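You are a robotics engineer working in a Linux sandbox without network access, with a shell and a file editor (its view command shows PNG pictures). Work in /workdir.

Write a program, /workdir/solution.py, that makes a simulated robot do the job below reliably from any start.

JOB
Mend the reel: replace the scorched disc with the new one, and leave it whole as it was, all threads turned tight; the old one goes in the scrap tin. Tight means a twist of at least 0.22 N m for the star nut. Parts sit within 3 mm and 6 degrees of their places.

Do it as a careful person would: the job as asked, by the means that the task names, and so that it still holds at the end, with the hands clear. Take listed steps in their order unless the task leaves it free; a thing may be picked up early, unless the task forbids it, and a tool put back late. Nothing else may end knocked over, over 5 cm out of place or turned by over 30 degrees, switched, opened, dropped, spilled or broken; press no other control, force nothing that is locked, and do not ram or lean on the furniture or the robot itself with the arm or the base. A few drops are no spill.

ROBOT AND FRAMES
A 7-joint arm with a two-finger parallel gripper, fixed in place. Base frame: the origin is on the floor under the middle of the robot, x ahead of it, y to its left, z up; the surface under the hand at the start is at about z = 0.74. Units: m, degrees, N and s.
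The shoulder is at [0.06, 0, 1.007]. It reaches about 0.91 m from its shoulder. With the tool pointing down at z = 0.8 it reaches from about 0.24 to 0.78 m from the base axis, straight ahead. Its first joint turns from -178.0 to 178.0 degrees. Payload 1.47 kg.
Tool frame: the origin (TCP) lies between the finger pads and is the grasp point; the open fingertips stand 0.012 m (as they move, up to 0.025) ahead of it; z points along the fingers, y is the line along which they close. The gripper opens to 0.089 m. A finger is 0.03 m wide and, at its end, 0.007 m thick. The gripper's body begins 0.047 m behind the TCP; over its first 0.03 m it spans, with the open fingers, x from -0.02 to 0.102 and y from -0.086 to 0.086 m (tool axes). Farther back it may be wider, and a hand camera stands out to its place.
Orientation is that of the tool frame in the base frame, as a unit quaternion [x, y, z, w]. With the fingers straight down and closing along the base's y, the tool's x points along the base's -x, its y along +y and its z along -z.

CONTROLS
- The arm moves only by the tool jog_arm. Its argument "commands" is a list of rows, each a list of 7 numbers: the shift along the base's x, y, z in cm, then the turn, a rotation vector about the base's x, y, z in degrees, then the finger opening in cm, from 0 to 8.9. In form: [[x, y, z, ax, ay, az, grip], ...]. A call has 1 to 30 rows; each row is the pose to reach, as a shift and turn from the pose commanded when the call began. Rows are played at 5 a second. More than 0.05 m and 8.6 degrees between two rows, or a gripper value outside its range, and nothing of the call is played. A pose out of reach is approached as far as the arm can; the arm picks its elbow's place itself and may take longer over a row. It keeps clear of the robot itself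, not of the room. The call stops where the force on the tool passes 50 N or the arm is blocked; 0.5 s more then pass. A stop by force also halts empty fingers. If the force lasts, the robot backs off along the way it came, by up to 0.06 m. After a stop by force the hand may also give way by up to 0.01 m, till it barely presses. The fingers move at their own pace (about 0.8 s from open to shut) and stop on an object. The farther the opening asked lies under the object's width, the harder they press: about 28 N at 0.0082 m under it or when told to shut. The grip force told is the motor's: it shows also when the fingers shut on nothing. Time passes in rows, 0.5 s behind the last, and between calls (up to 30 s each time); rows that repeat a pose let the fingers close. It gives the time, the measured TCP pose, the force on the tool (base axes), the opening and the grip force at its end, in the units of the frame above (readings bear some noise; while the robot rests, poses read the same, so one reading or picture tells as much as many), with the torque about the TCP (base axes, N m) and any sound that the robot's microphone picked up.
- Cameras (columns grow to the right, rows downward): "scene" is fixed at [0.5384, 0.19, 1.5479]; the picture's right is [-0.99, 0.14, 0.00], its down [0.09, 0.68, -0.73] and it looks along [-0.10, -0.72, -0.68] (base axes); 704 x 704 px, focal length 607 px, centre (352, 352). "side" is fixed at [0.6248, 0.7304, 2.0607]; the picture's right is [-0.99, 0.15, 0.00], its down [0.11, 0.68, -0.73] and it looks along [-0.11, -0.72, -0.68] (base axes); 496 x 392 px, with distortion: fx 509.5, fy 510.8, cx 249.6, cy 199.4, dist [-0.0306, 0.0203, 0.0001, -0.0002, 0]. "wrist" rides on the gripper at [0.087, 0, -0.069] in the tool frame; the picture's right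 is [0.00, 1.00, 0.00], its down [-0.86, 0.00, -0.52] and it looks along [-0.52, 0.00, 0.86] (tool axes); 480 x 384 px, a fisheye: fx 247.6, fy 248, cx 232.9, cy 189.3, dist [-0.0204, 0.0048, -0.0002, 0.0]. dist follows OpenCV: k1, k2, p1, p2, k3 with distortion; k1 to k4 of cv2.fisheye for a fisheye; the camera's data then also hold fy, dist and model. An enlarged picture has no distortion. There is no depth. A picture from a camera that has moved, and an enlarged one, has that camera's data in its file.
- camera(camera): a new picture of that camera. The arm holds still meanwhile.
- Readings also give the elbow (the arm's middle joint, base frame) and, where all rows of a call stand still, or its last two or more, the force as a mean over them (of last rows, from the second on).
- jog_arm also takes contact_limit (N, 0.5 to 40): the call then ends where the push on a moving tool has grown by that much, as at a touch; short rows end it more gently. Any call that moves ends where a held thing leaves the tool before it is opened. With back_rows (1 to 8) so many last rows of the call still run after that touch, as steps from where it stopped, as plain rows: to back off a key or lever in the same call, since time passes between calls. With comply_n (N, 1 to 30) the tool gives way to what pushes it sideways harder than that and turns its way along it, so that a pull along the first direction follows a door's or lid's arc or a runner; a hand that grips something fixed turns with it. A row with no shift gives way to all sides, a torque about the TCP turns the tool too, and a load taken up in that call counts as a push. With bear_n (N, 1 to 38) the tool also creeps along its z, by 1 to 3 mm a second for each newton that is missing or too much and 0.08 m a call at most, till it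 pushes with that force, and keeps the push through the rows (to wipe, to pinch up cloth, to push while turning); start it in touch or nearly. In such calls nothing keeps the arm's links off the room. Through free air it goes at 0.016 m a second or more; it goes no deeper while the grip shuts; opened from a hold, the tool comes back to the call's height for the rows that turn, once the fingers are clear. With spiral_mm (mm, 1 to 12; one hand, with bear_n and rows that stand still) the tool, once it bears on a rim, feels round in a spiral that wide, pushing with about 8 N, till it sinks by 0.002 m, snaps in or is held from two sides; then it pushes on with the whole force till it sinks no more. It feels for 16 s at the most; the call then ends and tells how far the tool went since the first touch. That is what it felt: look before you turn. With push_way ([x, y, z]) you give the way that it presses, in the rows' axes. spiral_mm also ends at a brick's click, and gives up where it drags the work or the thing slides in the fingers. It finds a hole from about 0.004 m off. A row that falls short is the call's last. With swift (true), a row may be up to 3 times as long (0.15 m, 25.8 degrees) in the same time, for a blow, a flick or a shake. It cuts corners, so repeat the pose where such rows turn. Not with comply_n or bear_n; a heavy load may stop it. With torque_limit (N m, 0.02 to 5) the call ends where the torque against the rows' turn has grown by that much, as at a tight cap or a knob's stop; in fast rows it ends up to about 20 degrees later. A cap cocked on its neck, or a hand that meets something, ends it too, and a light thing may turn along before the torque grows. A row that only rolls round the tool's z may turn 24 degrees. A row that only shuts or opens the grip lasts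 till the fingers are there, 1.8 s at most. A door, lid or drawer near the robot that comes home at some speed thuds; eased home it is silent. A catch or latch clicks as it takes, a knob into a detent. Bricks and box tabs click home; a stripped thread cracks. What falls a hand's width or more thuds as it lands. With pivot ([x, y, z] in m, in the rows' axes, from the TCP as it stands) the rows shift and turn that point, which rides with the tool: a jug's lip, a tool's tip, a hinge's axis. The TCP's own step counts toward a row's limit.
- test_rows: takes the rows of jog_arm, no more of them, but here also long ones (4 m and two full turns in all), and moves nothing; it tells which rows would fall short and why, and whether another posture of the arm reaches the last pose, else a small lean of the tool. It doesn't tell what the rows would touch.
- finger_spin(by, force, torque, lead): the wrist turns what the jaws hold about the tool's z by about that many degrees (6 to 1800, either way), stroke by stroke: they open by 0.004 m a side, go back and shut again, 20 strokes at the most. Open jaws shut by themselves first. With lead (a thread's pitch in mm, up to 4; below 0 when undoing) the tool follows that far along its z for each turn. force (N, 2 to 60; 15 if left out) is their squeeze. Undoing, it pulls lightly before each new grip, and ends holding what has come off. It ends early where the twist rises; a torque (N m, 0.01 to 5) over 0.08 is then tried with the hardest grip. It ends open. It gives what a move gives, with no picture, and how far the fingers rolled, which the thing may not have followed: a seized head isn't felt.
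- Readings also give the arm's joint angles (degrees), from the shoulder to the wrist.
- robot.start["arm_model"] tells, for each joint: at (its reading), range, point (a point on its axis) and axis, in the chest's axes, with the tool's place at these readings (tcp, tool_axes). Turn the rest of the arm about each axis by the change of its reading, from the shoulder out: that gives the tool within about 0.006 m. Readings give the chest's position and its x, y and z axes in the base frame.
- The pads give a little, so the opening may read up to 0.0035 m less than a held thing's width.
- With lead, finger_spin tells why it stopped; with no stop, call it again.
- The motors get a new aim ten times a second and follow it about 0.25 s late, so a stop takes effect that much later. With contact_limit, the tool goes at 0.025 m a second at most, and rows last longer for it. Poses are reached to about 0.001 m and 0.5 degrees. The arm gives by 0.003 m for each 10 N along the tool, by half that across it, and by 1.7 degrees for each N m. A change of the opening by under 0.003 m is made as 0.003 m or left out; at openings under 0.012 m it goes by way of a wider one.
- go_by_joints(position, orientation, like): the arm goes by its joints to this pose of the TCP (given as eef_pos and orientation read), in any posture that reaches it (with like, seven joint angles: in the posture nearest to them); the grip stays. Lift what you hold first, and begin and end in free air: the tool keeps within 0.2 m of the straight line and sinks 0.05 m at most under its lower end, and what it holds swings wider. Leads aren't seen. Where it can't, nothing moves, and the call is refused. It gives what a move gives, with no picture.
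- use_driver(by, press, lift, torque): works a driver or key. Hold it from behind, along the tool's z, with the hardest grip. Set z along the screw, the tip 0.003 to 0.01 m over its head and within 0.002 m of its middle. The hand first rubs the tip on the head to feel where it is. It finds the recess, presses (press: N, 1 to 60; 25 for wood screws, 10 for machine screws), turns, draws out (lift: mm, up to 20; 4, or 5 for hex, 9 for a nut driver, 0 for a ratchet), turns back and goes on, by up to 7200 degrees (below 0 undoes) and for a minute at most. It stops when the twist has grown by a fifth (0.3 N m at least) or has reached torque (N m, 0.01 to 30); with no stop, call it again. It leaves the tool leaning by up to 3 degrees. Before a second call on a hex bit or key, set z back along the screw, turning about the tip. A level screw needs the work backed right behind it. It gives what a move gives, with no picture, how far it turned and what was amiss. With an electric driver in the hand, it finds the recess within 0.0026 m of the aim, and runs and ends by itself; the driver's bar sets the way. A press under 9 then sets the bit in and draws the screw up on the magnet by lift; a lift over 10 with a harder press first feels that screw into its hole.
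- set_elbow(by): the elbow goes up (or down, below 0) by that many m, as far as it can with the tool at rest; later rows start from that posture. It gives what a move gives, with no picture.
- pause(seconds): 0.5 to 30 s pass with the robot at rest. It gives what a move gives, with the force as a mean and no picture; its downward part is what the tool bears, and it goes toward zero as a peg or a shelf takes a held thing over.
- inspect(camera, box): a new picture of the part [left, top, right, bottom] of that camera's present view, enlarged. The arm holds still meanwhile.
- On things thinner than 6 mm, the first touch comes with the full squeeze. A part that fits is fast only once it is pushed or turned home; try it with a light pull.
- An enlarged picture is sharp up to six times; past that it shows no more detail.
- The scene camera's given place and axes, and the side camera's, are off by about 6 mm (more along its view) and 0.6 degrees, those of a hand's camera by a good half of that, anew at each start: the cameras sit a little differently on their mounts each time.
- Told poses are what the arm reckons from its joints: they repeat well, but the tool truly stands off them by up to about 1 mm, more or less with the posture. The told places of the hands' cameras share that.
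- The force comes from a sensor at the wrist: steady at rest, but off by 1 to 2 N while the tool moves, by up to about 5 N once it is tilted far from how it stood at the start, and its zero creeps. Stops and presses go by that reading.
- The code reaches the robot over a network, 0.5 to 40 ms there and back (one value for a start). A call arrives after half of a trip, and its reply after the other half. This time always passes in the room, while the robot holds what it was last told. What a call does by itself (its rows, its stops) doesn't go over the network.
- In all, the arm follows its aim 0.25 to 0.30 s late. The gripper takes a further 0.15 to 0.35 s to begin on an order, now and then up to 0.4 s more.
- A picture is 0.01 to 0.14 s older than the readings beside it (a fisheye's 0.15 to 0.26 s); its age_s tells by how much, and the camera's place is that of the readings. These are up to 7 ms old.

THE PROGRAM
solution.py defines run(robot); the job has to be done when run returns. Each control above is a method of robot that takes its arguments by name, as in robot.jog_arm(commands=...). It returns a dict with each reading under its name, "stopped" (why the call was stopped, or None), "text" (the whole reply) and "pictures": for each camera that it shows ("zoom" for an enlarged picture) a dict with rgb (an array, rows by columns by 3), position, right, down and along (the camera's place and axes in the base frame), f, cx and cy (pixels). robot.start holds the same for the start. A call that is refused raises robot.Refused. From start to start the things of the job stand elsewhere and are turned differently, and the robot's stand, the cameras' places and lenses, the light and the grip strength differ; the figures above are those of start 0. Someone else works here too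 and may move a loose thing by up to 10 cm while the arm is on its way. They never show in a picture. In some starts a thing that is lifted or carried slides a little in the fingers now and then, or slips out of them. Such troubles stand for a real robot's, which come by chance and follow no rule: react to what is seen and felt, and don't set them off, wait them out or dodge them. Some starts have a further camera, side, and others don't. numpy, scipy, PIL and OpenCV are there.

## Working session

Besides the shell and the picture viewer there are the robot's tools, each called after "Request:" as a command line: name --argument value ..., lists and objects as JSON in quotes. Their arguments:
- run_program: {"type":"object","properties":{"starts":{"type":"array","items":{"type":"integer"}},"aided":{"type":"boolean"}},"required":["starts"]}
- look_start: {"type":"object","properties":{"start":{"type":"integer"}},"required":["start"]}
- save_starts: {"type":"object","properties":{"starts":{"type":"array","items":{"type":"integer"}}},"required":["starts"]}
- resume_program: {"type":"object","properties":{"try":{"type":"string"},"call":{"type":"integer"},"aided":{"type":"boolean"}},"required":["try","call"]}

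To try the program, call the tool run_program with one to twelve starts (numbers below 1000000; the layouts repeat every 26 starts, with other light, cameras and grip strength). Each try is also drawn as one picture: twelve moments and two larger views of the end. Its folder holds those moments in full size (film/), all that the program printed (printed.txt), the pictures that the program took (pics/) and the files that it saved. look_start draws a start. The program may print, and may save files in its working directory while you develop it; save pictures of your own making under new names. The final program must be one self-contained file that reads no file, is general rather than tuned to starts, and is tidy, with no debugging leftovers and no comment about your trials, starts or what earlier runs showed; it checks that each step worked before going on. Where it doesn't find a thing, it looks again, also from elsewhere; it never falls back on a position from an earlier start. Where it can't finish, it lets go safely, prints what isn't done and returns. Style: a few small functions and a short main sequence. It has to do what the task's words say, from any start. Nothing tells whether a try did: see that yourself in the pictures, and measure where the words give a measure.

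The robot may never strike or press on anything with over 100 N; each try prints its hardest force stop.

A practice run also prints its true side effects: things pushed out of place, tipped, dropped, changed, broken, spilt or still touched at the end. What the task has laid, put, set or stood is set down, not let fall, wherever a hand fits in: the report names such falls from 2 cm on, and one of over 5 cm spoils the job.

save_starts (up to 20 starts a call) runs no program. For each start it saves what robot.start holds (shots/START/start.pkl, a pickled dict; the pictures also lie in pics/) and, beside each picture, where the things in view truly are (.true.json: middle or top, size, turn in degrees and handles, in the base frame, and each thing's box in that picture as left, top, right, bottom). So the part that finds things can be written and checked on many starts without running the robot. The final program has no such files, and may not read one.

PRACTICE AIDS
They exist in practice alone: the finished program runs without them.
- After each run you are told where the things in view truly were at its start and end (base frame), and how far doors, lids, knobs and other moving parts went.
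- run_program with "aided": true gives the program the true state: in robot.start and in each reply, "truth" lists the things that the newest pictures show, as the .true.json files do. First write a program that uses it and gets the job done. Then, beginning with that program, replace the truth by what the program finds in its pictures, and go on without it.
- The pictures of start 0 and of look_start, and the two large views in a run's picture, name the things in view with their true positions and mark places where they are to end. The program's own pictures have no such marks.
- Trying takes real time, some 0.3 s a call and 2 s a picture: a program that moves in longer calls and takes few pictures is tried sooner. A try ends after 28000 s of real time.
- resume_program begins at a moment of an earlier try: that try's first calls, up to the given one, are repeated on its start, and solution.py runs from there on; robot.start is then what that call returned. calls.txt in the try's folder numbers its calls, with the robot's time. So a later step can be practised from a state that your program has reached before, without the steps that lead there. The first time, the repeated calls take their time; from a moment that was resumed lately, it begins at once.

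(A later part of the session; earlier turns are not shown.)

```bash
cd /workdir; ls; wc -l src/*; cat src/a_head.py src/b_vision.py
```

```text
build.sh
dev
mont.py
pics
runs
shots
show.sh
solution.py
src
start0
tr.sh
  109 src/a_head.py
  201 src/b_vision.py
  140 src/c_arm.py
  516 src/d_job.py
   62 src/z_dev.py
 1028 total
"""Mend the reel: swap its scorched drag disc for the new one and screw it together again."""
from collections import namedtuple
from itertools import islice

import cv2
import numpy as np
from scipy.optimize import least_squares
from scipy.spatial.distance import cdist
from scipy.spatial.transform import Rotation as Rot

TABLE = 0.74                        # height of the bench
SHOULDER = np.array([0.06, 0.0, 1.007])
UP = np.array([0.0, 0.0, 1.0])
CRUISE = TABLE + 0.165              # tool height at which the fingers and a small part clear the reel
TIN_FLOOR = 0.004                   # over the bench
BOARD, BACK_PLATE = 0.022, 0.028    # over the bench
THREAD = 0.007                      # how far the nut goes down from the first turn till it is tight
PITCH = 0.00125
STROKE = 240                        # degrees that the wrist turns the nut in one grip
TIGHT = 0.28                        # N m
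LEVEL = 5                           # degrees of slant up to which a part counts as lying flat
TRIES = 8
ANGLES = np.radians(np.arange(0, 360, 4))
TILTS = [Rot.from_euler("ZYZ", [towards, tilt, 30], degrees=True)
         for tilt in (2, 16, 30, 45, 89) for towards in range(0, 360, 15)]

# outline: radii of the top face at ANGLES; period: turn after which it looks the same (0: round);
# height: top face over the bench when it lies there; seat: the same on the spindle;
# width: between the fingers; bite: how far the fingertips go under the top face; wall: height of its rim.
Part = namedtuple("Part", "name colour outline period bore height seat width bite wall", defaults=[0] * 7)


def circle(radius):
    return np.full(len(ANGLES), radius)


STAR = 0.0190 + 0.0034 * np.cos(6 * ANGLES)
OBLONG = ((np.cos(ANGLES) / 0.065) ** 10 + (np.sin(ANGLES) / 0.05) ** 10) ** -0.1
NUT = Part("star nut", "brass", STAR, 60, 0.0042, 0.016, 0.117, 0.039, 0.0135, 0.010)
SPRING = Part("spring pack", "blue", circle(0.0127), 0, 0.0064, 0.0135, 0.1015, 0.024, 0.0105, 0.0135)
COLLAR = Part("thrust collar", "steel", circle(0.0168), 0, 0.0064, 0.010, 0.088, 0.033, 0.008, 0.010)
SPOOL = Part("spool", "brass", circle(0.0159), 0, 0.0057, 0.044, 0.078, 0.032, 0.0095, 0.012)
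OLD_DISC = Part("scorched disc", "dark", circle(0.0219), 0, 0.0064, 0.010, 0.051, 0.044, 0.0055, 0.010)
NEW_DISC = Part("new disc", "orange", circle(0.0219), 0, 0.0064, 0.010, 0.051, 0.044, 0.0055, 0.010)
BOSS = Part("star nut", "brass", circle(0.0092), 0, 0.0055, 0.016)
FLANGE = Part("spool", "maroon", circle(0.055), 0, 0, 0.032, 0.066)
TIN = Part("scrap tin", "red", OBLONG, 180, 0, 0.022)

# Heights over the bench of what a part may lie on.
LEVELS = (0, BOARD, BACK_PLATE, FLANGE.height, FLANGE.seat)

# Tests on warmth (log of red over blue), redness (log of red over green) and brightness.
COLOURS = {
    "brass": lambda warm, red, value: (warm > 0.3) & (red < 0.85) & (value > 60),
    "blue": lambda warm, red, value: warm < -0.3,
    "steel": lambda warm, red, value: (abs(warm) < 0.65) & (value > 60),
    "dark": lambda warm, red, value: (warm > -0.3) & (red < 0.8) & (value < 120),
    "orange": lambda warm, red, value: (warm > 0.45) & (red < 0.75) & (value > 85),
    "maroon": lambda warm, red, value: (red > 0.25) & (red < 1.05) & (value < 135),
    "red": lambda warm, red, value: red > 0.9,
}

# Where a part's top face is, how it is turned, and how well its edges were seen (0 to 1).
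Pose = namedtuple("Pose", "at rot score", defaults=[1.0])


class Trouble(Exception):
    """A step that could not be done."""


class Slip(Trouble):
    """A step that may work when the part is looked for and taken again."""


class Drop(Slip):
    """The held part has fallen out of the fingers."""


def spin(degrees):
    return Rot.from_euler("z", degrees, degrees=True)


def heading(rot):
    x = rot.apply([1.0, 0.0, 0.0])
    return np.degrees(np.arctan2(x[1], x[0]))


def slant(rot):
    """How far a part is out of level, in degrees."""
    return np.degrees(np.arccos(np.clip(rot.apply(UP)[2], -1, 1)))


def tilt_of(rot):
    """The shortest turn that gives a level part this slant."""
    return Rot.align_vectors([rot.apply(UP)], [UP])[0]


def wrap(angle, period=360):
    return (angle + period / 2) % period - period / 2


def point(xy, z):
    return np.array([xy[0], xy[1], z])


def apart(a, b):
    """Distance as seen from above."""
    return np.linalg.norm((a - b)[..., :2], axis=-1)


# ---------------------------------------------------------------- seeing

def project(pic, points):
    """Pixel places of points in the base frame."""
    d = np.asarray(points, float) - pic["position"]
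    depth = np.maximum(d @ pic["along"], 1e-3)
    x, y = d @ pic["right"] / depth, d @ pic["down"] / depth
    r, k = np.hypot(x, y) + 1e-9, pic.get("dist")
    if pic.get("model") == "fisheye":
        t = np.arctan(r)
        scale = t * np.polyval([*k[::-1], 1], t * t) / r
    else:
        scale = 1 if k is None else np.polyval([k[4], k[1], k[0], 1], np.minimum(r * r, 1))
    return np.stack([pic["cx"] + pic["f"] * x * scale, pic["cy"] + pic.get("fy", pic["f"]) * y * scale], -1)


def sample(pic, points, blur):
    """Colours at a grid of points, smoothed over `blur` metres, and which of them are in view."""
    uv = np.clip(project(pic, points) - 0.5, -9, 9999).astype(np.float32)
    distance = np.linalg.norm(points.mean((0, 1)) - pic["position"])
    image = cv2.GaussianBlur(pic["rgb"].astype(np.float32), (0, 0), max(0.3, blur * pic["f"] / distance))
    seen = ((uv > 0) & (uv < np.array(image.shape[1::-1]) - 1)).all(-1)
    return cv2.remap(image, uv[..., 0], uv[..., 1], cv2.INTER_LINEAR, borderMode=cv2.BORDER_REPLICATE), seen


def edges_of(part):
    """Points and outward normals, as complex numbers, of the rim and bore of a part's top face."""
    rings = [part.outline * np.exp(1j * ANGLES)] + [part.bore * np.exp(-1j * ANGLES)] * (part.bore > 0)
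    normals = np.concatenate([-1j * (np.roll(ring, -1) - np.roll(ring, 1)) for ring in rings])
    return np.concatenate(rings), normals / abs(normals)


def has_colour(part, image):
    red, green, blue = np.moveaxis(image + 5, -1, 0)
    return COLOURS[part.colour](np.log(red / blue), np.log(red / green), image.max(-1))


def template(part, rot, view, step, m):
    """A part's edge directions and body as seen along `view`, on a level grid of `m` cells to each side."""
    points, normals = edges_of(part)
    weights = np.where(np.arange(len(points)) < len(ANGLES), 2.0, 1.0)
    places, tangents = rot.apply(flat(points)), rot.apply(flat(1j * normals))
    if slant(rot) > 1:
        wall = (weights > 1) & (rot.apply(flat(normals)) @ view < 0)
        places = np.vstack([places, places[wall] - rot.apply(part.wall * UP)])
        tangents, weights = np.vstack([tangents, tangents[wall]]), np.r_[weights, weights[wall]]
    places, tangents = [(v - v[:, 2:] / view[2] * view)[:, :2] for v in (places, tangents)]
    cells, tangents = np.clip(np.rint(places / step) + m, 0, 2 * m).astype(np.int32), tangents @ [1, 1j] + 1e-9
    edges, body = np.zeros((2 * m + 1,) * 2, complex), np.zeros((2 * m + 1,) * 2)
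    np.add.at(edges, (cells[:, 1], cells[:, 0]), -tangents ** 2 / abs(tangents) * weights / (weights @ abs(tangents)))
    cv2.fillConvexPoly(body, cv2.convexHull(cells), 1)
    return edges, body / body.sum()


def matches(pic, part, near, half, tilted=False):
    """Matches of a part at the height of `near` and within `half` metres of it, the best first."""
    size, view = part.outline.max(), near - pic["position"]
    step = size / (20 if half < 0.1 else 12)
    m = int((1 + 0.6 * tilted) * size / step) + 2
    grid = np.arange(-int(half / step) - m, int(half / step) + m + 1) * step
    places = near + np.stack([*np.meshgrid(grid, grid), np.zeros((len(grid),) * 2)], -1)
    image, seen = sample(pic, places, step / 2)
    dy, dx = np.gradient(cv2.GaussianBlur(np.log(image + 30), (0, 0), 0.8), axis=(0, 1))
    field = ((dx + 1j * dy) ** 2).sum(-1) * seen
    field /= abs(field) + 0.04 ** 2
    tint = (has_colour(part, image) & seen).astype(np.float32)
    turns = [rot for rot in TILTS if rot.apply(UP) @ view < -0.38 * np.linalg.norm(view)] if tilted else spins(part)
    scores, chosen = np.full(seen.shape, -1.0), np.zeros(seen.shape, int)
    for n, rot in enumerate(turns):
        edges, body = template(part, rot, view, step, m)
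        layer = cv2.filter2D(field.real, -1, edges.real) + cv2.filter2D(field.imag, -1, edges.imag)
        layer *= np.clip(cv2.filter2D(tint, -1, body) / 0.5, 0, 1)
        scores, chosen = np.maximum(scores, layer), np.where(layer > scores, n, chosen)
    scores = np.pad(scores[m:-m, m:-m], m, constant_values=-1)
    while True:
        row, column = np.unravel_index(scores.argmax(), scores.shape)
        yield Pose(places[row, column], turns[chosen[row, column]], scores[row, column])
        scores[max(row - m, 0):row + m, max(column - m, 0):column + m] = -1


def spins(part):
    return [spin(yaw) for yaw in range(0, part.period or 1, 5)]


def match(pic, part, near, half, tilted=False):
    return next(matches(pic, part, near, half, tilted))


def best(poses):
    return max(poses, key=lambda pose: pose.score)


def flat(z):
    return np.stack([z.real, z.imag, np.zeros(z.shape)], -1)


def trace(pic, part, pose, reach):
    """Pixels of the strongest edges within `reach` of the posed outline, their directions and weights."""
    points, normals = edges_of(part)
    offsets = np.linspace(-reach, reach, 41)
    places = pose.at + flat(points[:, None] + normals[:, None] * offsets) @ pose.rot.as_matrix().T
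    image, seen = sample(pic, places, 0.00015)
    strength = np.linalg.norm(np.gradient(np.sqrt(image), axis=1), axis=2) * seen
    peak = strength.argmax(1)
    found = places[np.arange(len(points)), peak]
    pixels = project(pic, found)
    along = project(pic, found + pose.rot.apply(flat(normals * 1e-3j))) - pixels
    across = along[:, ::-1] * [1, -1] / np.linalg.norm(along, axis=1)[:, None]
    view = pose.at - pic["position"]
    shows_chamfer = pose.rot.apply(flat(normals)) @ view < -0.25 * np.linalg.norm(view)
    weights = ((peak > 0) & (peak < 40) & seen.all(1)) * np.where(shows_chamfer, 0.3, 1.0)
    return pixels, across * np.linalg.norm(view) / pic["f"], weights


def misfit(pic, part, pose, traced):
    """Gaps between the traced edges and the posed outline, scaled so that stray ones count little."""
    pixels, across, weights = traced
    gaps = ((project(pic, pose.at + pose.rot.apply(flat(edges_of(part)[0]))) - pixels) * across).sum(1) / 1e-4
    return weights * np.sign(gaps) * np.sqrt(np.log1p(gaps ** 2)) / 4


def nudge(pose, x):
    return Pose(pose.at + x[:3], Rot.from_rotvec(x[3:6]) * pose.rot)


def refine(pic, part, guess, height_doubt=0.0003, tilt_doubt=0.001):
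    """Fit a pose to a part's edges; height and tilt may leave the guess by about their doubts."""
    doubt = np.array([0.01, 0.01, height_doubt, tilt_doubt, tilt_doubt, 0.2 if part.period else 0.001])
    x = np.zeros(6)
    for reach in (0.002, 0.0012, 0.0008):
        traced = trace(pic, part, nudge(guess, x), reach)
        x = least_squares(lambda v: np.r_[misfit(pic, part, nudge(guess, v), traced), v / doubt], x, x_scale=doubt).x
    pose = nudge(guess, x)
    weights = traced[2]
    return pose._replace(score=np.mean(abs(misfit(pic, part, pose, traced)) < 0.35 * weights))


def crossing(pics, points, weights):
    """Where the lines of sight through these points meet."""
    rays = [(at - pic["position"]) / np.linalg.norm(at - pic["position"]) for pic, at in zip(pics, points)]
    across = [weight * (1.01 * np.eye(3) - np.outer(ray, ray)) for ray, weight in zip(rays, weights)]
    return np.linalg.solve(sum(across), sum(matrix @ at for matrix, at in zip(across, points)))


def passing(pic, at, upright):
    """Where the line of sight through `at` comes closest to a vertical line."""
    ray = at - pic["position"]
    return at + ray * ((upright - at)[:2] @ ray[:2]) / (ray[:2] @ ray[:2])


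def knob_line(pic, spool, tilt=Rot.identity()):
    """Heading of the line through the spool's two white knobs."""
    towards = np.angle(complex(*(pic["position"] - spool)[:2]))
    angles = towards + np.radians(np.arange(-105, 106))
    places = spool + flat(np.exp(1j * angles)[:, None] * np.linspace(0.036, 0.044, 5)) @ tilt.as_matrix().T
    image, seen = sample(pic, places, 0.0005)
    white = (image.min(-1) * seen).mean(1)
    knob = (white > (np.median(white) + white.max()) / 2).astype(float)
    middle = np.convolve(knob, np.ones(21), "same").argmax()
    near = abs(np.arange(len(angles)) - middle) < 20
    return np.degrees(np.average(angles, weights=knob * near + 1e-9))


def on_flange(pic, hub):
    """Whether the spool's maroon flange is seen round that place."""
    image, seen = sample(pic, hub + flat(0.028 * np.exp(1j * ANGLES))[None] - SPOOL.wall * UP, 0.001)
    return (has_colour(FLANGE, image) & seen).mean() > 0.3


def remount(pic, mount):
    """A hand-camera picture with its camera shifted and turned by `mount`, in the tool's axes."""
    tool = pic["tool"]
    turn = Rot.from_rotvec(tool.apply(mount[3:]))
    axes = {name: turn.apply(pic[name]) for name in ("right", "down", "along")}
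    return {**pic, **axes, "position": pic["position"] + tool.apply(mount[:3])}


def fit_mount(views, nut):
    """The hand camera's mounting error and the nut's pose that explain all views of the nut."""
    doubt = np.array([0.02, 0.02, 0.0001, 0.001, 0.001, 0.2] + [0.004] * 3 + [0.006] * 3)
    x = np.zeros(12)
    poses = [refine(pic, NUT, match(pic, NUT, nut.at, 0.025)._replace(rot=nut.rot), 0.004, 0.01) for pic in views]
    traces = [trace(pic, NUT, pose, 0.0008) for pic, pose in zip(views, poses)]

    def errors(v):
        gaps = [misfit(remount(pic, v[6:]), NUT, nudge(nut, v), traced) for pic, traced in zip(views, traces)]
        return np.concatenate(gaps + [v / doubt])

    def offsets(v):
        gaps = [project(remount(pic, v[6:]), nut.at + v[:3]) - project(pic, pose.at) for pic, pose in zip(views, poses)]
        return np.concatenate(gaps + [v / doubt])

    x = least_squares(offsets, x, x_scale=doubt).x
    for _ in range(3):
        x = least_squares(errors, x, x_scale=doubt).x
        traces = [trace(remount(pic, x[6:]), NUT, nudge(nut, x), 0.0008) for pic in views]
    agreement = min(np.mean(abs(gaps) < 0.35 * traced[2])
                    for gaps, traced in zip(np.split(errors(x)[:-12], len(views)), traces))
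    return x[6:], nudge(nut, x)._replace(score=agreement)
```

```bash
cd /workdir; cat src/c_arm.py
```

```text
# ---------------------------------------------------------------- moving

def down(yaw, lean=0):
    """The tool pointing down, with its camera side at heading `yaw`, leaning about its y axis."""
    return spin(yaw) * Rot.from_euler("xy", [180, 0], degrees=True) * Rot.from_euler("y", lean, degrees=True)


def bearing(at):
    return np.degrees(np.arctan2(at[1] - SHOULDER[1], at[0] - SHOULDER[0]))


def wrist_angle(at, rot):
    return wrap(bearing(at) - heading(rot))


def reaches(at, rot):
    """Whether the arm's wrist, which is set back and inward from the tool, gets there."""
    axis, out = rot.apply(UP), at - SHOULDER
    side = out - (out @ axis) * axis
    return np.linalg.norm(out - 0.247 * axis - 0.076 * side / np.linalg.norm(side)) < 0.645


def within_reach(at, rot):
    """The nearest place at that height, towards the robot, that the tool gets to."""
    inward = spin(bearing(at)).apply([-0.002, 0, 0])
    return next((at + n * inward for n in range(200) if reaches(at + n * inward, rot)), at)


def grasp_depth(part):
    """How far a held part's top face lies ahead of the TCP; the fingertips advance as they close."""
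    return np.sqrt(0.055 ** 2 - (part.width / 2 - 0.009) ** 2) - 0.03 - part.bite


class Arm:
    """The robot, with the commanded pose kept track of and the hand camera calibrated."""

    def __init__(self, robot):
        self.robot, self.reading = robot, robot.start
        self.at, self.rot = self.measured()
        self.grip = 0.089
        self.mount = np.zeros(6)
        self.held = None
        self.cameras = sorted(robot.start["pictures"], key=lambda camera: camera != "wrist")

    def measured(self):
        return np.array(self.reading["eef_pos"]), Rot.from_quat(self.reading["orientation"])

    def call(self, name, **arguments):
        reply = getattr(self.robot, name)(**arguments)
        if "eef_pos" in reply:
            self.reading = reply
        if self.held and self.reading["opening"] < self.held.width - 0.005:
            part, self.held = self.held, None
            self.at, self.rot = self.measured()
            raise Drop(f"the {part.name} left the fingers")
        return reply

    def unfold(self, towards):
        """Bring the hand high over the bench at that bearing, in the plain elbow-up posture."""
        at, rot = point(SHOULDER + spin(towards).apply([0.48, 0, 0]), 1.05), down(towards + 90)
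        self.call("go_by_joints", position=at.tolist(), orientation=rot.as_quat().tolist(),
                  like=[float(towards), 10, 0, 95, 0, 75, -90])
        self.at, self.rot = at, rot

    def move(self, at=None, rot=None, grip=None, pace=0.04, roll=8, pivot=(0, 0, 0), hold=0, **limits):
        """Go straight to a pose, turning about the tool point `pivot`. Returns why it stopped, if it did."""
        at, rot = self.at if at is None else at, self.rot if rot is None else rot
        self.grip = self.grip if grip is None else min(grip, 0.089)
        at0, rot0 = self.at, self.rot
        yaw = wrap(bearing(at) - bearing(at0)) - wrist_angle(at, rot) + wrist_angle(at0, rot0)
        lean0, lean = [(r * down(heading(r)).inv()).as_rotvec() for r in (rot0, rot)]
        start, way = at0 + rot0.apply(pivot), at + rot.apply(pivot) - at0 - rot0.apply(pivot)

        def on_the_way(share):
            turned = Rot.from_rotvec(lean0 + share * (lean - lean0)) * down(heading(rot0) + share * yaw)
            return start + share * way - turned.apply(pivot), turned

        count = np.ceil(max(1, np.linalg.norm(way) / pace, abs(yaw) / roll + np.linalg.norm(lean - lean0) / 0.14))
        shares = np.r_[np.arange(1, count + 1) / count, np.ones(hold)]
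        for batch in np.array_split(shares, np.ceil(len(shares) / 30)):
            rows = [[*(100 * (p - self.at)), *(r * self.rot.inv()).as_rotvec(degrees=True), 100 * self.grip]
                    for p, r in map(on_the_way, batch)]
            reply = self.call("jog_arm", commands=np.array(rows).tolist(), **limits)
            self.at, self.rot = on_the_way(batch[-1])
            stopped = reply["stopped"] or ("out of reach" in reply["text"] and "out of reach")
            if stopped:
                self.at, self.rot = self.measured()
                if "row's line" in stopped and np.linalg.norm(way) > 0.002:
                    self.at, self.rot = on_the_way(np.clip((self.at - at0) @ way / (way @ way), 0, 1))
                return stopped
        if "bear_n" in limits:
            self.at, self.rot = self.measured()
        return None

    def shift(self, height, **options):
        return self.move(self.at + height * UP, **options)

    def swing(self, rot, pivot):
        """Turn the tool about its point `pivot`."""
        if self.move(self.at + self.rot.apply(pivot) - rot.apply(pivot), rot, pivot=pivot, contact_limit=15):
            raise Slip("the hand had no room to lean")

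    def travel(self, at, rot, grip=None):
        """Go to a pose by way of the cruising height, unless it is close by, and go down warily."""
        legs = [(at, rot)]
        if apart(at, self.at) > 0.02 or (rot * self.rot.inv()).magnitude() > 0.3:
            height = CRUISE + 0.03 * (self.held is SPOOL)
            legs = [(point(self.at, max(height, self.at[2])), self.rot), (point(at, max(height, at[2])), rot)] + legs
        for place, turn in legs:
            place = within_reach(place, turn)
            if np.linalg.norm(place - self.at) > 0.0005 or (turn * self.rot.inv()).magnitude() > 0.005 or grip:
                limits = {"contact_limit": 10} if place[2] < min(CRUISE, self.at[2] - 0.002) else {}
                stopped, grip = self.move(place, turn, grip, **limits), None
                if stopped == "out of reach":
                    self.shift(0.1)
                    self.unfold(bearing(self.at))
                if stopped:
                    raise Slip(f"the way was cut short ({stopped})")

    def picture(self, camera="wrist", centre=None, half=0.0):
        """A new picture, enlarged to `half` metres round `centre` if that is given."""
        self.call("pause", seconds=0.5)
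        if centre is None:
            pic = self.call("camera", camera=camera)["pictures"][camera]
        else:
            pic = self.call("inspect", camera=camera, box=self.box(centre, half))["pictures"]["zoom"]
        return remount({**pic, "tool": self.measured()[1]}, self.mount) if camera == "wrist" else pic

    def box(self, centre, half):
        """The part of the hand camera's view that shows `half` metres round a point."""
        start = self.robot.start
        at, rot = self.measured()
        as_at_start = start["eef_pos"] + (Rot.from_quat(start["orientation"]) * rot.inv()).apply(
            centre + flat(half * np.exp(1j * ANGLES)) - at)
        pixels = project(start["pictures"]["wrist"], as_at_start)
        size = start["pictures"]["wrist"]["rgb"].shape[1::-1]
        low = np.clip(pixels.min(0) - 8, 0, np.array(size) - 40)
        return [int(v) for v in (*low, *np.clip(pixels.max(0) + 8, low + 40, size))]
```

```bash
cd /workdir; cat src/d_job.py; cat src/z_dev.py; cat build.sh
```

```text
# ---------------------------------------------------------------- the bench

class Bench:
    """Where the reel stands, where each loose thing was last seen, and where something unseen was felt."""

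    def __init__(self, nut, knobs):
        self.axis = point(nut.at, TABLE)
        self.back = bearing(nut.at) + wrap(knobs + 90 - bearing(nut.at), 180)
        self.home = down(self.back + 90)
        self.seen = {part.name: self.seat(part) for part in (SPRING, COLLAR, SPOOL, OLD_DISC)}
        self.seen[NUT.name] = nut
        self.touched = []

    def seat(self, part):
        return Pose(self.axis + part.seat * UP, spin(self.back + 90))

    def on_spindle(self, pose):
        return apart(pose.at, self.axis) < 0.005

    def floor(self, part, at):
        """How high over the bench the spool, back plate or board is that bears a part at that place."""
        behind, beside, _ = spin(-self.back).apply(at - self.axis)
        spool = self.seen[SPOOL.name].at
        if part is not SPOOL and apart(at, spool) < 0.055:
            return spool[2] - SPOOL.wall - TABLE
        if apart(at, self.axis) < 0.06:
            return BACK_PLATE
        return BOARD if abs(behind - 0.015) < 0.09 and abs(beside) < 0.08 else 0

    def open_to_hand(self, at):
        """Whether a place is in reach and clear of the leaflet behind the reel."""
        behind, beside, _ = spin(-self.back).apply(at - self.axis)
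        return 0.25 < apart(at, SHOULDER) < 0.9 and (behind < 0.13 or abs(beside) > 0.17)

    def obstacles(self, but):
        """Points on the upper edges of everything but that part."""
        ring = flat(np.exp(1j * ANGLES))
        square = ring / abs(ring).max(1, keepdims=True)
        board, foot = square * [0.09, 0.08, 0] + [0.015, 0, BOARD], square * [0.015, 0.04, 0] + [0.088, 0, 0.032]
        fixed = np.vstack([board, foot, 0.06 * ring + BACK_PLATE * UP, 0.005 * ring + NUT.seat * UP])
        points = [self.axis + spin(self.back).apply(fixed), *self.touched]
        for part in (NUT, SPRING, COLLAR, SPOOL, OLD_DISC, NEW_DISC, TIN):
            if part.name in self.seen and part.name != but.name:
                edges = [ring * part.outline[:, None]]
                if part is SPOOL:
                    edges += [0.055 * ring - 0.012 * UP] + [0.007 * ring + [x, 0, 0.012] for x in (-0.04, 0.04)]
                points.append(self.seen[part.name].at + self.seen[part.name].rot.apply(np.vstack(edges)))
        return np.vstack(points)

    def free_spot(self, part, room=0.05):
        """The nearest place on the robot's side of the reel with that much room round the part."""
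        room += (FLANGE if part is SPOOL else part).outline.max()
        offsets = np.mgrid[-0.28:0.001:0.01, -0.3:0.301:0.01, 0:1].reshape(3, -1).T
        spots = self.axis + spin(self.back).apply(offsets)
        gaps = cdist(spots[:, :2], self.obstacles(part)[:, :2]).min(1)
        distance, far = apart(spots, self.axis), apart(spots, SHOULDER)
        cost = distance + 10 * np.maximum(room - gaps, 0) + (distance < 0.1) + (far < 0.36) + (far > 0.66)
        return Pose(spots[cost.argmin()] + part.height * UP, spin(self.back + 90))

    def clearest(self, part, at, turns):
        """Of these orientations of the tool round a part, the one that keeps it clearest of the rest."""
        others = self.obstacles(part) - at

        def cost(rot):
            x, y, z = rot.inv().apply(others).T
            fingers = np.maximum(abs(x) - 0.015, abs(y) - part.width / 2 - 0.02 + 0.2 * z)
            body = np.max([x - 0.11, -x - np.where(z < -0.07, 0.065, 0.02), abs(y) - 0.086], axis=0)
            pinch = np.max(0.01 - fingers, where=z < 0.025, initial=0)
            bump = np.max(0.02 - body, where=z < -0.035, initial=0)
            corners = at + rot.apply([[a, b, -0.047] for a in (-0.03, 0.11) for b in (-0.086, 0.086)])
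            behind = max(0, spin(-self.back).apply(corners - self.axis)[:, 0].max() - 0.11)
            low = max(0, TABLE + 0.02 - corners[:, 2].min())
            awkward = (abs(wrist_angle(at, rot)) > 160) + (not reaches(at + 0.05 * UP, rot))
            unusual = 0.005 * (180 - slant(rot) + (rot * self.home.inv()).magnitude())
            return 20 * (pinch + bump + low) + behind + awkward + unusual

        return min(turns, key=cost)

    def grip_turn(self, part, pose):
        """The tool's orientation for taking a part there; across its level diameter if it leans."""
        period = 180 if part is SPOOL or LEVEL < slant(pose.rot) < 120 else part.period or 10
        tilt = tilt_of(pose.rot) if part is SPOOL else Rot.identity()
        yaws = heading(tilt.inv() * pose.rot if period > 10 else self.home) + np.arange(0, 360, period)
        if self.on_spindle(pose):
            return down(min(yaws, key=lambda yaw: abs(wrap(yaw - heading(self.home)))))
        at = pose.at + tilt.apply(grasp_depth(part) * UP)
        leans = [0] if reaches(at + 0.05 * UP, self.home) else range(-24, 25, 2)
        return self.clearest(part, at, [tilt * down(yaw, lean) for yaw in yaws for lean in leans])


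# ---------------------------------------------------------------- finding

def reel_guesses(arm):
    """Places where the cameras show something like the spool, with the arm in one place after another."""
    for towards in (None, 0, -45, 45):
        if towards is not None:
            arm.unfold(towards)
        middle = point(SHOULDER + [0.4, 0, 0], TABLE + FLANGE.seat)
        found = [match(arm.picture(camera), FLANGE, middle, 0.65) for camera in arm.cameras]
        yield from (pose.at for pose in sorted(found, key=lambda pose: -pose.score)
                    if pose.score > 0.4 and 0.4 < apart(pose.at, SHOULDER) < 0.8)


def survey(arm):
    """Find the reel, and calibrate the hand camera on its nut from two opposite sides."""
    for guess in reel_guesses(arm):
        arm.unfold(bearing(guess))
        arm.move(within_reach(point(guess, TABLE + 0.23), arm.rot), grip=0.089)
        pic = arm.picture(centre=point(guess, TABLE + NUT.seat), half=0.1)
        nut = match(pic, NUT, point(guess, TABLE + NUT.seat), 0.08)
        if nut.score < 0.6:
            continue
        spool = point(nut.at, TABLE + SPOOL.seat)
        views, home = [], Bench(nut, knob_line(pic, spool)).home
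        for height, side in ((0.06, 180), (0.012, 180), (0.012, 0), (0.06, 0)):
            arm.move(nut.at + height * UP, spin(side) * home, roll=20 if len(views) == 2 else 8)
            views.append(arm.picture(centre=nut.at, half=0.05))
        mount, nut = fit_mount(views, refine(pic, NUT, nut))
        if nut.score > 0.5:
            arm.mount = mount
            return Bench(nut, knob_line(remount(views[-1], mount), point(nut.at, TABLE + SPOOL.seat)))
        arm.shift(0.05)
    raise Trouble("the reel was not found")


def resting(pic, bench, part, near, half):
    """Matches of a level part that lies on something or is threaded on the spindle, the best first."""
    found = [pose for level in LEVELS
             for pose in islice(matches(pic, part, point(near, TABLE + level + part.height), half), 3)
             if abs(bench.floor(part, pose.at) - level) < 0.003 and apart(pose.at, bench.axis) > 0.004 + part.width / 2]
    if part.bore and apart(near, bench.axis) < 1.5 * half:
        found.append(best(match(pic, part, bench.axis + height * UP, 0.003)
                          for height in np.arange(part.seat, NUT.seat + part.height, 0.006)))
    found = [pose for pose in found if bench.open_to_hand(pose.at) and (part is not SPOOL or on_flange(pic, pose.at))]
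    return sorted(found, key=lambda pose: -pose.score)


def glance(bench, pics, parts):
    """Note where these pictures show these things on the bench."""
    for part in parts:
        pose = best(match(pic, part, bench.axis + part.height * UP, 0.5) for pic in pics)
        if pose.score > 0.7 and bench.open_to_hand(pose.at):
            bench.seen[part.name] = pose


def guesses(arm, bench, part):
    """Places to look for a thing: where it was last, then what the cameras show from several sides."""
    if part.name in bench.seen:
        yield bench.seen[part.name]
    last = bench.seen.get(part.name, bench.seat(part)).at
    around = [bench.axis + spin(bench.back).apply([-0.1, beside, 0]) for beside in (-0.25, 0, 0.25)]
    for place, side in [(last, 90), (last, -90)] + [(place, side) for place in around for side in (90, -90)]:
        arm.travel(point(place, TABLE + 0.28), down(bearing(place) + side), None if arm.held else 0.089)
        for camera in arm.cameras:
            found = resting(arm.picture(camera), bench, part, place, 0.35)
            yield from (pose for pose in found[:2] if pose.score > 0.45)


def sightings(arm, bench, part):
    """Hover over each guess in turn, and yield the rough poses of what may be the thing."""
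    for guess in guesses(arm, bench, part):
        rot = bench.grip_turn(arm.held or part, guess._replace(rot=spin(heading(guess.rot))))
        arm.travel(point(guess.at, max(guess.at[2] + 0.11, CRUISE)), rot, None if arm.held else 0.089)
        pic = arm.picture(centre=guess.at, half=0.11)
        yield from (turned(pic, part, pose) for pose in resting(pic, bench, part, guess.at, 0.09)[:2] if pose.score > 0.3)


def turned(pic, part, pose):
    """The pose with the spool's turn read from its knobs."""
    if part is not SPOOL:
        return pose
    return pose._replace(rot=tilt_of(pose.rot) * spin(knob_line(pic, pose.at, tilt_of(pose.rot))))


def close_look(arm, bench, part, rough):
    """A level part's exact pose, from close above a rough one."""
    arm.travel(rough.at + 0.055 * UP, bench.grip_turn(part, rough), part.width + 0.02)
    pic = arm.picture(centre=rough.at, half=0.055)
    pose = best([rough._replace(score=0), *resting(pic, bench, part, rough.at, 0.025)])
    if bench.on_spindle(pose) and pose.score:
        height = max(passing(pic, pose.at, bench.axis)[2] - TABLE, part.seat)
        pose = match(pic, part, bench.axis + height * UP, 0.003)._replace(score=pose.score)
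    elif part is NUT and match(pic, BOSS, pose.at, 0.008).score > 0.37:
        star = refine(pic, NUT, match(pic, NUT, pose.at + (NUT.wall - NUT.height) * UP, 0.008))
        return Pose(star.at - NUT.wall * UP, star.rot * Rot.from_euler("ZX", [30, 180], degrees=True), pose.score)
    return turned(pic, part, refine(pic, part, pose))._replace(score=pose.score)


def side_looks(arm, bench, part, rough):
    """The pose of a part that leans or stands on edge, from looks at a slant from four sides."""
    near, pics = rough.at + 0.008 * UP, []
    for side in (90, 135, -135, -90):
        rot = down(bench.back + side)
        arm.travel(point(near + rot.apply([0.09, 0, 0]), CRUISE + 0.01), rot, 0.089)
        pics.append(arm.picture(centre=near, half=0.06))
    poses = [match(pic, part, near, 0.025, tilted=True) for pic in pics]
    middle = crossing(pics, [pose.at - pose.rot.apply(part.wall / 2 * UP) for pose in poses],
                      [pose.score ** 8 + 1e-9 for pose in poses])
    pic, pose = max(zip(pics, poses), key=lambda pair: pair[1].score)
    rot = pose.rot * spin(-30) if slant(pose.rot) > LEVEL else pose.rot
    return turned(pic, part, Pose(middle + rot.apply(part.wall / 2 * UP), rot, pose.score))


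def find(arm, bench, part):
    """Hover over a part, wherever and however it now lies, and return its pose."""
    for rough in sightings(arm, bench, part):
        pose = close_look(arm, bench, part, rough)
        if 0.2 < pose.score < 0.75 and not bench.on_spindle(rough):
            tilted = side_looks(arm, bench, part, rough)
            agrees = slant(tilted.rot) < LEVEL and apart(tilted.at, pose.at) < 0.004
            pose = pose._replace(score=tilted.score) if agrees else tilted
        if pose.score > (0.4 if bench.on_spindle(pose) else 0.55):
            bench.seen[part.name] = pose
            return pose
    raise Trouble(f"the {part.name} was not found")


def find_tin(arm, bench):
    for pose in sightings(arm, bench, TIN):
        if pose.score > 0.5:
            bench.seen[TIN.name] = pose
            return pose
    raise Trouble("the scrap tin was not found")


# ---------------------------------------------------------------- handling

def close_on(arm, part):
    arm.move(grip=part.width - 0.01, hold=1)
    if abs(arm.reading["opening"] - part.width) > 0.004:
        let_go(arm, part)
        raise Slip(f"the fingers missed the {part.name}")
    arm.held = part


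def let_go(arm, part, play=0.016):
    arm.held = None
    arm.move(grip=part.width + play)


def grasp(arm, bench, part, at, rot):
    """Lower the open fingers round a part and close them; where they land on something, try further out."""
    aside = rot.apply([0.009, 0, 0])
    for place in (at, at + aside * np.sign(aside @ (at - bench.axis))):
        arm.travel(place - rot.apply(0.03 * UP), rot, part.width + 0.016)
        arm.move(place, pace=0.005, contact_limit=3)
        stop = arm.measured()[0]
        if stop[2] < place[2] + 0.0018:
            break
        bench.touched.append(stop + rot.apply([[0, side * (part.width / 2 + 0.012), 0.02] for side in (1, -1)]))
        arm.move(stop + 0.002 * UP)
    close_on(arm, part)


def tip_flat(arm, bench, part, pose):
    """Carry a part that leans, stands on edge or lies upside down to a clear spot, and tip it over there."""
    start, leans, bite = 0, [45 * (slant(pose.rot) > 60)], 0.005
    if slant(pose.rot) > 120:
        start, leans, bite = -12, [70, 45], 0.0015
    part = part._replace(width=part.width / 2 + part.outline.max(), bite=bite)
    middle, rot = grasp_depth(part) * UP, bench.grip_turn(part, pose) * Rot.from_euler("y", start, degrees=True)
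    grasp(arm, bench, part, pose.at - pose.rot.apply(part.wall / 2 * UP) - rot.apply(middle), rot)
    spot = bench.free_spot(part, 0.1)
    turns = [down(bearing(spot.at) + side, 70) for side in (70, 90, 110, -70, -90, -110)]
    yaw = heading(bench.clearest(part, spot.at + 0.02 * UP, turns))
    arm.travel(spot.at + 0.05 * UP, down(yaw))
    for lean in leans:
        if not arm.held:
            arm.swing(down(yaw), middle)
            arm.shift(-0.004)
            close_on(arm, part)
            arm.shift(0.012)
        arm.swing(down(yaw, lean), middle)
        arm.shift(-0.06, pace=0.005, contact_limit=3)
        let_go(arm, part, 0.008)
    bench.seen[part.name] = spot
    arm.shift(0.06)


def take(arm, bench, part):
    """Find a part, grip it and lift it free."""
    pose = find(arm, bench, part)
    if slant(pose.rot) > LEVEL and part is not SPOOL:
        tip_flat(arm, bench, part, pose)
        raise Slip(f"the {part.name} had to be tipped over")
    if bench.on_spindle(pose):
        pose = pose._replace(at=point(bench.axis, pose.at[2]))
    rot = bench.grip_turn(part, pose)
    grasp(arm, bench, part, pose.at - rot.apply(grasp_depth(part) * UP), rot)
    at = arm.at
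    if part is NUT and bench.on_spindle(pose):
        unscrew(arm, bench)
    elif arm.shift(0.02, pace=0.005, contact_limit=12):
        arm.move(at)
        let_go(arm, part)
        raise Slip(f"the {part.name} did not come up")


def in_hand(arm, part):
    """The held part's pose in the tool frame."""
    at, rot = arm.measured()
    top = at + rot.apply(grasp_depth(part) * UP)
    pic = arm.picture(centre=top, half=0.048 if part is SPOOL else part.outline.max() + 0.012)
    guess = match(pic, part, top, 0.005)
    if guess.score < 0.45:
        guess = match(pic, part, top, 0.015)
    pose = refine(pic, part, guess, 0.0005, 0.1)
    if np.linalg.norm(pose.at - top) > 0.0012:
        pose = refine(pic, part, guess, 0.005, 0.2)
    pose = turned(pic, part, pose)
    at, rot = arm.measured()
    return Pose(rot.inv().apply(pose.at - at), rot.inv() * pose.rot, pose.score)


def bring(arm, part, top, rot):
    """Hold the part level over a place, its top face at `top`. Returns its pose in the tool frame."""
    arm.travel(top - rot.apply(grasp_depth(part) * UP), rot)
    held = in_hand(arm, part)
    if 2 < slant(rot * held.rot) < 20:
        rot = tilt_of(rot * held.rot).inv() * rot
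    if part is SPOOL:
        rot = spin(wrap(heading(rot) - heading(rot * held.rot), 180)) * rot
    arm.move(top - rot.apply(held.at), rot)
    return held


def gap_over(arm, held, height):
    """How far the held part's top face is over that height."""
    at, rot = arm.measured()
    return (at + rot.apply(held.at))[2] - height


def lower(arm, held, height):
    """Lower the held part till it rests, and tell how far its top face then is over `height`."""
    arm.shift(-gap_over(arm, held, height) - 0.008, pace=0.005, contact_limit=3)
    return gap_over(arm, held, height)


def lands(arm, part, spot, rot):
    """Lower the held part onto a spot, and tell whether it got all the way down."""
    return lower(arm, bring(arm, part, spot.at + 0.03 * UP, rot), spot.at[2]) < 0.007


def leave(arm, bench, part, place):
    """Let go of a part that rests at its place, and return where it is then seen."""
    let_go(arm, part)
    bench.seen[part.name] = place._replace(rot=spin(heading(arm.rot)))
    arm.travel(point(arm.at, max(CRUISE, arm.at[2] + 0.04)), arm.rot)
    return find(arm, bench, part)


def park(arm, bench, part):
    """Set the held part down on the bench, trying another spot if it comes down on something."""
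    for _ in range(3):
        spot = bench.free_spot(part)
        if lands(arm, part, spot, bench.home):
            break
        bench.touched.append(spot.at)
    if bench.on_spindle(leave(arm, bench, part, spot)):
        raise Slip(f"the {part.name} is still on the spindle")


def scrap(arm, bench, part):
    spot = Pose(point(find_tin(arm, bench).at, TABLE + TIN_FLOOR + part.height), spin(0))
    if not lands(arm, part, spot, bench.grip_turn(part, spot)):
        raise Slip(f"the {part.name} did not go down into the tin")
    pose, tin = leave(arm, bench, part, spot), find_tin(arm, bench)
    if (abs(tin.rot.inv().apply(pose.at - tin.at)[:2]) > [0.045, 0.03]).any() or pose.at[2] > spot.at[2] + 0.008:
        raise Slip(f"the {part.name} is not in the tin")


def check_seat(bench, part, pose):
    seat = bench.seat(part)
    askew = part is SPOOL and abs(wrap(heading(pose.rot) - heading(seat.rot), 180)) > 4
    if askew or not bench.on_spindle(pose) or abs(pose.at[2] - seat.at[2]) > 0.003:
        raise Slip(f"the {part.name} does not sit in its place")


def over_spindle(arm, bench, part, rot):
    return bring(arm, part, bench.axis + (NUT.seat + part.height + 0.008) * UP, rot)


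def slide_on(arm, held, height):
    """Lower the held part along the spindle to that height, feeling for the way where it catches."""
    gap = lower(arm, held, height)
    for _ in range(3):
        if gap > 0.0012:
            arm.move(hold=1, bear_n=5, spiral_mm=3)
            gap = lower(arm, held, height)
    if gap > 0.006:
        raise Slip(f"the {arm.held.name} stuck {1000 * gap:.0f} mm too high")


def fit(arm, bench, part):
    seat = bench.seat(part)
    slide_on(arm, over_spindle(arm, bench, part, bench.home), seat.at[2])
    check_seat(bench, part, leave(arm, bench, part, seat))


# ---------------------------------------------------------------- the thread

def turn_nut(arm, to, middle=grasp_depth(NUT) * UP, **options):
    """Turn the nut about its `middle` in the tool frame to a wrist angle, following the thread."""
    turn = wrist_angle(arm.at, arm.rot) - to
    rot = spin(turn) * arm.rot
    at = arm.at + arm.rot.apply(middle) - rot.apply(middle) + turn / 360 * PITCH * UP
    return arm.move(at, rot, pivot=middle, **options)


def regrip(arm, bench, to):
    """Open, roll back by whole flats to about that wrist angle, and close on the nut again."""
    let_go(arm, NUT)
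    turn = 60 * np.round((wrist_angle(arm.at, arm.rot) - to) / 60)
    arm.move(point(bench.axis, arm.at[2]), down(heading(arm.rot) + turn), roll=20)
    close_on(arm, NUT)


def nut_is_caught(arm):
    """Whether the thread holds the nut against a light pull; a free nut comes up by 12 mm."""
    at = arm.at
    caught = bool(arm.shift(0.012, pace=0.002, contact_limit=4))
    if caught:
        arm.move(at)
    return caught


def unscrew(arm, bench):
    for _ in range(16):
        if not nut_is_caught(arm):
            return
        regrip(arm, bench, STROKE / 2)
        turn_nut(arm, -STROKE / 2, roll=20)
    let_go(arm, NUT)
    raise Trouble("the star nut does not come off")


def twist(arm):
    return np.mean([arm.call("pause", seconds=0.5)["torque"][2] for _ in range(4)])


def tighten(arm, zero):
    """Turn the nut on in small steps while the wrist can; tell whether it then holds the twist asked."""
    while wrist_angle(arm.at, arm.rot) < STROKE / 2 + 20:
        turn_nut(arm, wrist_angle(arm.at, arm.rot) + 4)
        if arm.reading["torque"][2] - zero > 1.3 * TIGHT:
            if twist(arm) - zero > TIGHT or arm.reading["opening"] > NUT.width + 0.0015:
                return True
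    return False


def screw_on(arm, bench, part):
    held = over_spindle(arm, bench, part, down(bearing(bench.axis) + STROKE / 2))
    if np.linalg.norm(held.at[:2]) > 0.0025 or 180 - slant(held.rot) > 4:
        raise Slip("the star nut sits askew in the fingers")
    zero = twist(arm)
    slide_on(arm, held, TABLE + NUT.seat + THREAD)
    turn_nut(arm, STROKE / 2, held.at, roll=12)
    if not nut_is_caught(arm):
        raise Slip("the star nut did not catch the thread")
    bench.seen[NUT.name] = bench.seat(NUT)
    for _ in range(16):
        regrip(arm, bench, -STROKE / 2)
        if turn_nut(arm, STROKE / 2, roll=15, torque_limit=0.15) and tighten(arm, zero):
            return check_seat(bench, part, leave(arm, bench, part, bench.seat(part)))
    let_go(arm, part)
    raise Trouble("the star nut does not get tight")


# ---------------------------------------------------------------- the job

STEPS = [(NUT, park), (SPRING, park), (COLLAR, park), (SPOOL, park), (OLD_DISC, scrap),
         (NEW_DISC, fit), (SPOOL, fit), (COLLAR, fit), (SPRING, fit), (NUT, screw_on)]


def shift_part(arm, bench, part, put):
    """Take a part and put it somewhere. After a slip, set it down if need be and take it afresh."""
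    for _ in range(TRIES):
        try:
            if arm.held and put is not park:
                park(arm, bench, part)
            if not arm.held:
                take(arm, bench, part)
            return put(arm, bench, part)
        except Slip as slip:
            print(f"{slip}; trying again")
            if isinstance(slip, Drop):
                bench.seen[part.name] = Pose(point(arm.at, TABLE + part.height), spin(heading(arm.rot)))
    raise Trouble(f"the {part.name} could not be put in place")


def withdraw(arm, bench):
    """Set down what is still held, and take the hand clear."""
    try:
        if arm.held:
            park(arm, bench, arm.held)
    except Trouble:
        if arm.held:
            arm.shift(-0.25, pace=0.005, contact_limit=3)
            let_go(arm, arm.held)
    arm.move(within_reach(point(arm.at, TABLE + 0.25), arm.rot))


def run(robot):
    arm, bench, steps = Arm(robot), None, list(STEPS)
    try:
        bench = survey(arm)
        glance(bench, robot.start["pictures"].values(), (TIN, NEW_DISC))
        while steps:
            shift_part(arm, bench, *steps[0])
            steps.pop(0)
        print("The reel is mended, and the scorched disc is in the scrap tin.")
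    except (Trouble, robot.Refused) as trouble:
        print(f"Stopped: {trouble}. Not done:", "; ".join(f"{put.__name__} the {part.name}" for part, put in steps))
    withdraw(arm, bench)


# ======== development harness ========
import pickle, time, traceback, sys as _sys
np.set_printoptions(precision=4, suppress=True, linewidth=200)
_OUT = []; _print = print
def print(*a, **k):
    line = ' '.join(str(x) for x in a); _OUT.append(line)
    if 'trying again' in line or line.startswith(('Stopped', 'The reel')): _print(_STATE['n'], line)
_TR = []; _LOG = []; _STATE = {'n': 0, 'truth': {}, 'reply': None}
def _fmt(v):
    if isinstance(v, Pose): return 'Pose(%s ypr=%s s=%.2f)' % (np.round(v.at * 1000, 1), None if v.rot is None else np.round(v.rot.as_euler('ZYX', degrees=True), 1), v.score)
    if isinstance(v, Part): return v.name
    if isinstance(v, Rot): return 'R%s' % np.round(v.as_euler('ZYX', degrees=True), 1)
    if isinstance(v, (Arm, Bench, dict)): return '.'
    if isinstance(v, (tuple, list)): return '(' + ','.join(_fmt(x) for x in v) + ')'
    if hasattr(v, 'gi_frame'): return '..'
    if isinstance(v, float): return '%.4f' % v
    return getattr(v, '__name__', None) or str(v)
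def _traced(name):
    f = globals()[name]
    def g(*a, **k):
        if name in ('shift_part', 'unscrew', 'survey'): print('=====', name, _fmt(a))
        r = f(*a, **k)
        print('   >', name, _fmt([x for x in a if not isinstance(x, (Arm, Bench, dict))]), '->', _fmt(r[:2] if name == 'resting' else r))
        return r
    g.__name__ = name
    globals()[name] = g
class _Proxy:
    def __init__(s, robot): s.robot = robot; s.start = robot.start; s.Refused = robot.Refused; _STATE['reply'] = robot.start
    def __getattr__(s, name):
        def f(**k):
            r = getattr(s.robot, name)(**k); _STATE['n'] += 1
            info = {a: b for a, b in k.items() if a not in ('commands', 'orientation', 'position', 'like')}
            if 'commands' in k: info['rows'] = len(k['commands']); info['last'] = np.round(k['commands'][-1], 2).tolist()
            if 'eef_pos' in r: _STATE['reply'] = r; _TR.append(dict(n=_STATE['n'], t=r['t'], p=r['eef_pos'], q=r['orientation'], o=r['opening'], j=r['joint angles'], truth=r.get('truth')))
            if r.get('pictures'):
                for c, pic in r['pictures'].items():
                    _LOG.append(dict(n=_STATE['n'], cam=k.get('camera'), pic=pic, p=_STATE['reply']['eef_pos'], q=_STATE['reply']['orientation'], opening=_STATE['reply']['opening'], truth=r.get('truth'), who=_sys._getframe(3).f_code.co_name))
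            if 'eef_pos' in r and name not in ('camera', 'inspect'):
                print(_STATE['n'], 't%.0f' % r['t'], name, info, 'p', np.round(np.array(r['eef_pos']) * 1000, 1), 'yaw %.1f' % heading(Rot.from_quat(r['orientation'])), 'j7', r['joint angles'][6], 'F', r.get('mean force', r['ft_force']), 'Tz', r['torque'][2], 'o', r['opening'], r['stopped'] or '', ' '.join(l for l in r['text'].split('\n') if not l.startswith(('t:','eef_pos','orientation','ft_force','mean force','torque','opening','grasp_force','joint','elbow','chest','stopped'))))
            else: print(_STATE['n'], name, info)
            for t in r.get('truth') or []:
                c = t.get('centre', t.get('top')); key = (tuple(c), t.get('yaw'), t.get('tilt'))
                if _STATE['truth'].get(t['name']) != key and (r.get('pictures') or r.get('opening', 0) > 0.04 or r.get('stopped')):
                    _STATE['truth'][t['name']] = key; print('      T', t['name'], c, 'yaw', t.get('yaw'), 'tilt', t.get('tilt'), t.get('foot_top_z'))
            return r
        return f
for _n in ('survey', 'resting', 'fit_mount', 'side_looks', 'close_look', 'find_tin', 'in_hand', 'lower', 'twist', 'nut_is_caught', 'shift_part'):
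    if _n in globals(): _traced(_n)
_run = run
def run(robot):
    try:
        _run(_Proxy(robot))
    except Exception:
        _print(traceback.format_exc()); print(traceback.format_exc())
    finally:
        _J = np.array([t['j'] for t in _TR]); _print('joints', ' '.join('%d..%d' % p for p in zip(_J.min(0), _J.max(0))))
        for e in _LOG: e['pic'] = {k: (cv2.imencode('.png', v)[1] if k == 'rgb' else v) for k, v in e['pic'].items()}
        open('trace.txt', 'w').write('\n'.join(_OUT) + '\n')
        pickle.dump(_TR, open('tr.pkl', 'wb'))
        pickle.dump(_LOG, open('log.pkl', 'wb'))
#!/bin/bash
cd /workdir; cat src/a_head.py src/b_vision.py src/c_arm.py src/d_job.py > solution.py
[ "$1" = dev ] && cat src/z_dev.py >> solution.py
python3 -c "import solution"
```

```bash
cd /workdir; ./build.sh dev; cp -r src dev/src_v4; ls runs | tail -5
```

```text
023_start33
023_start34
023_start35
023_start36
023_start37
```

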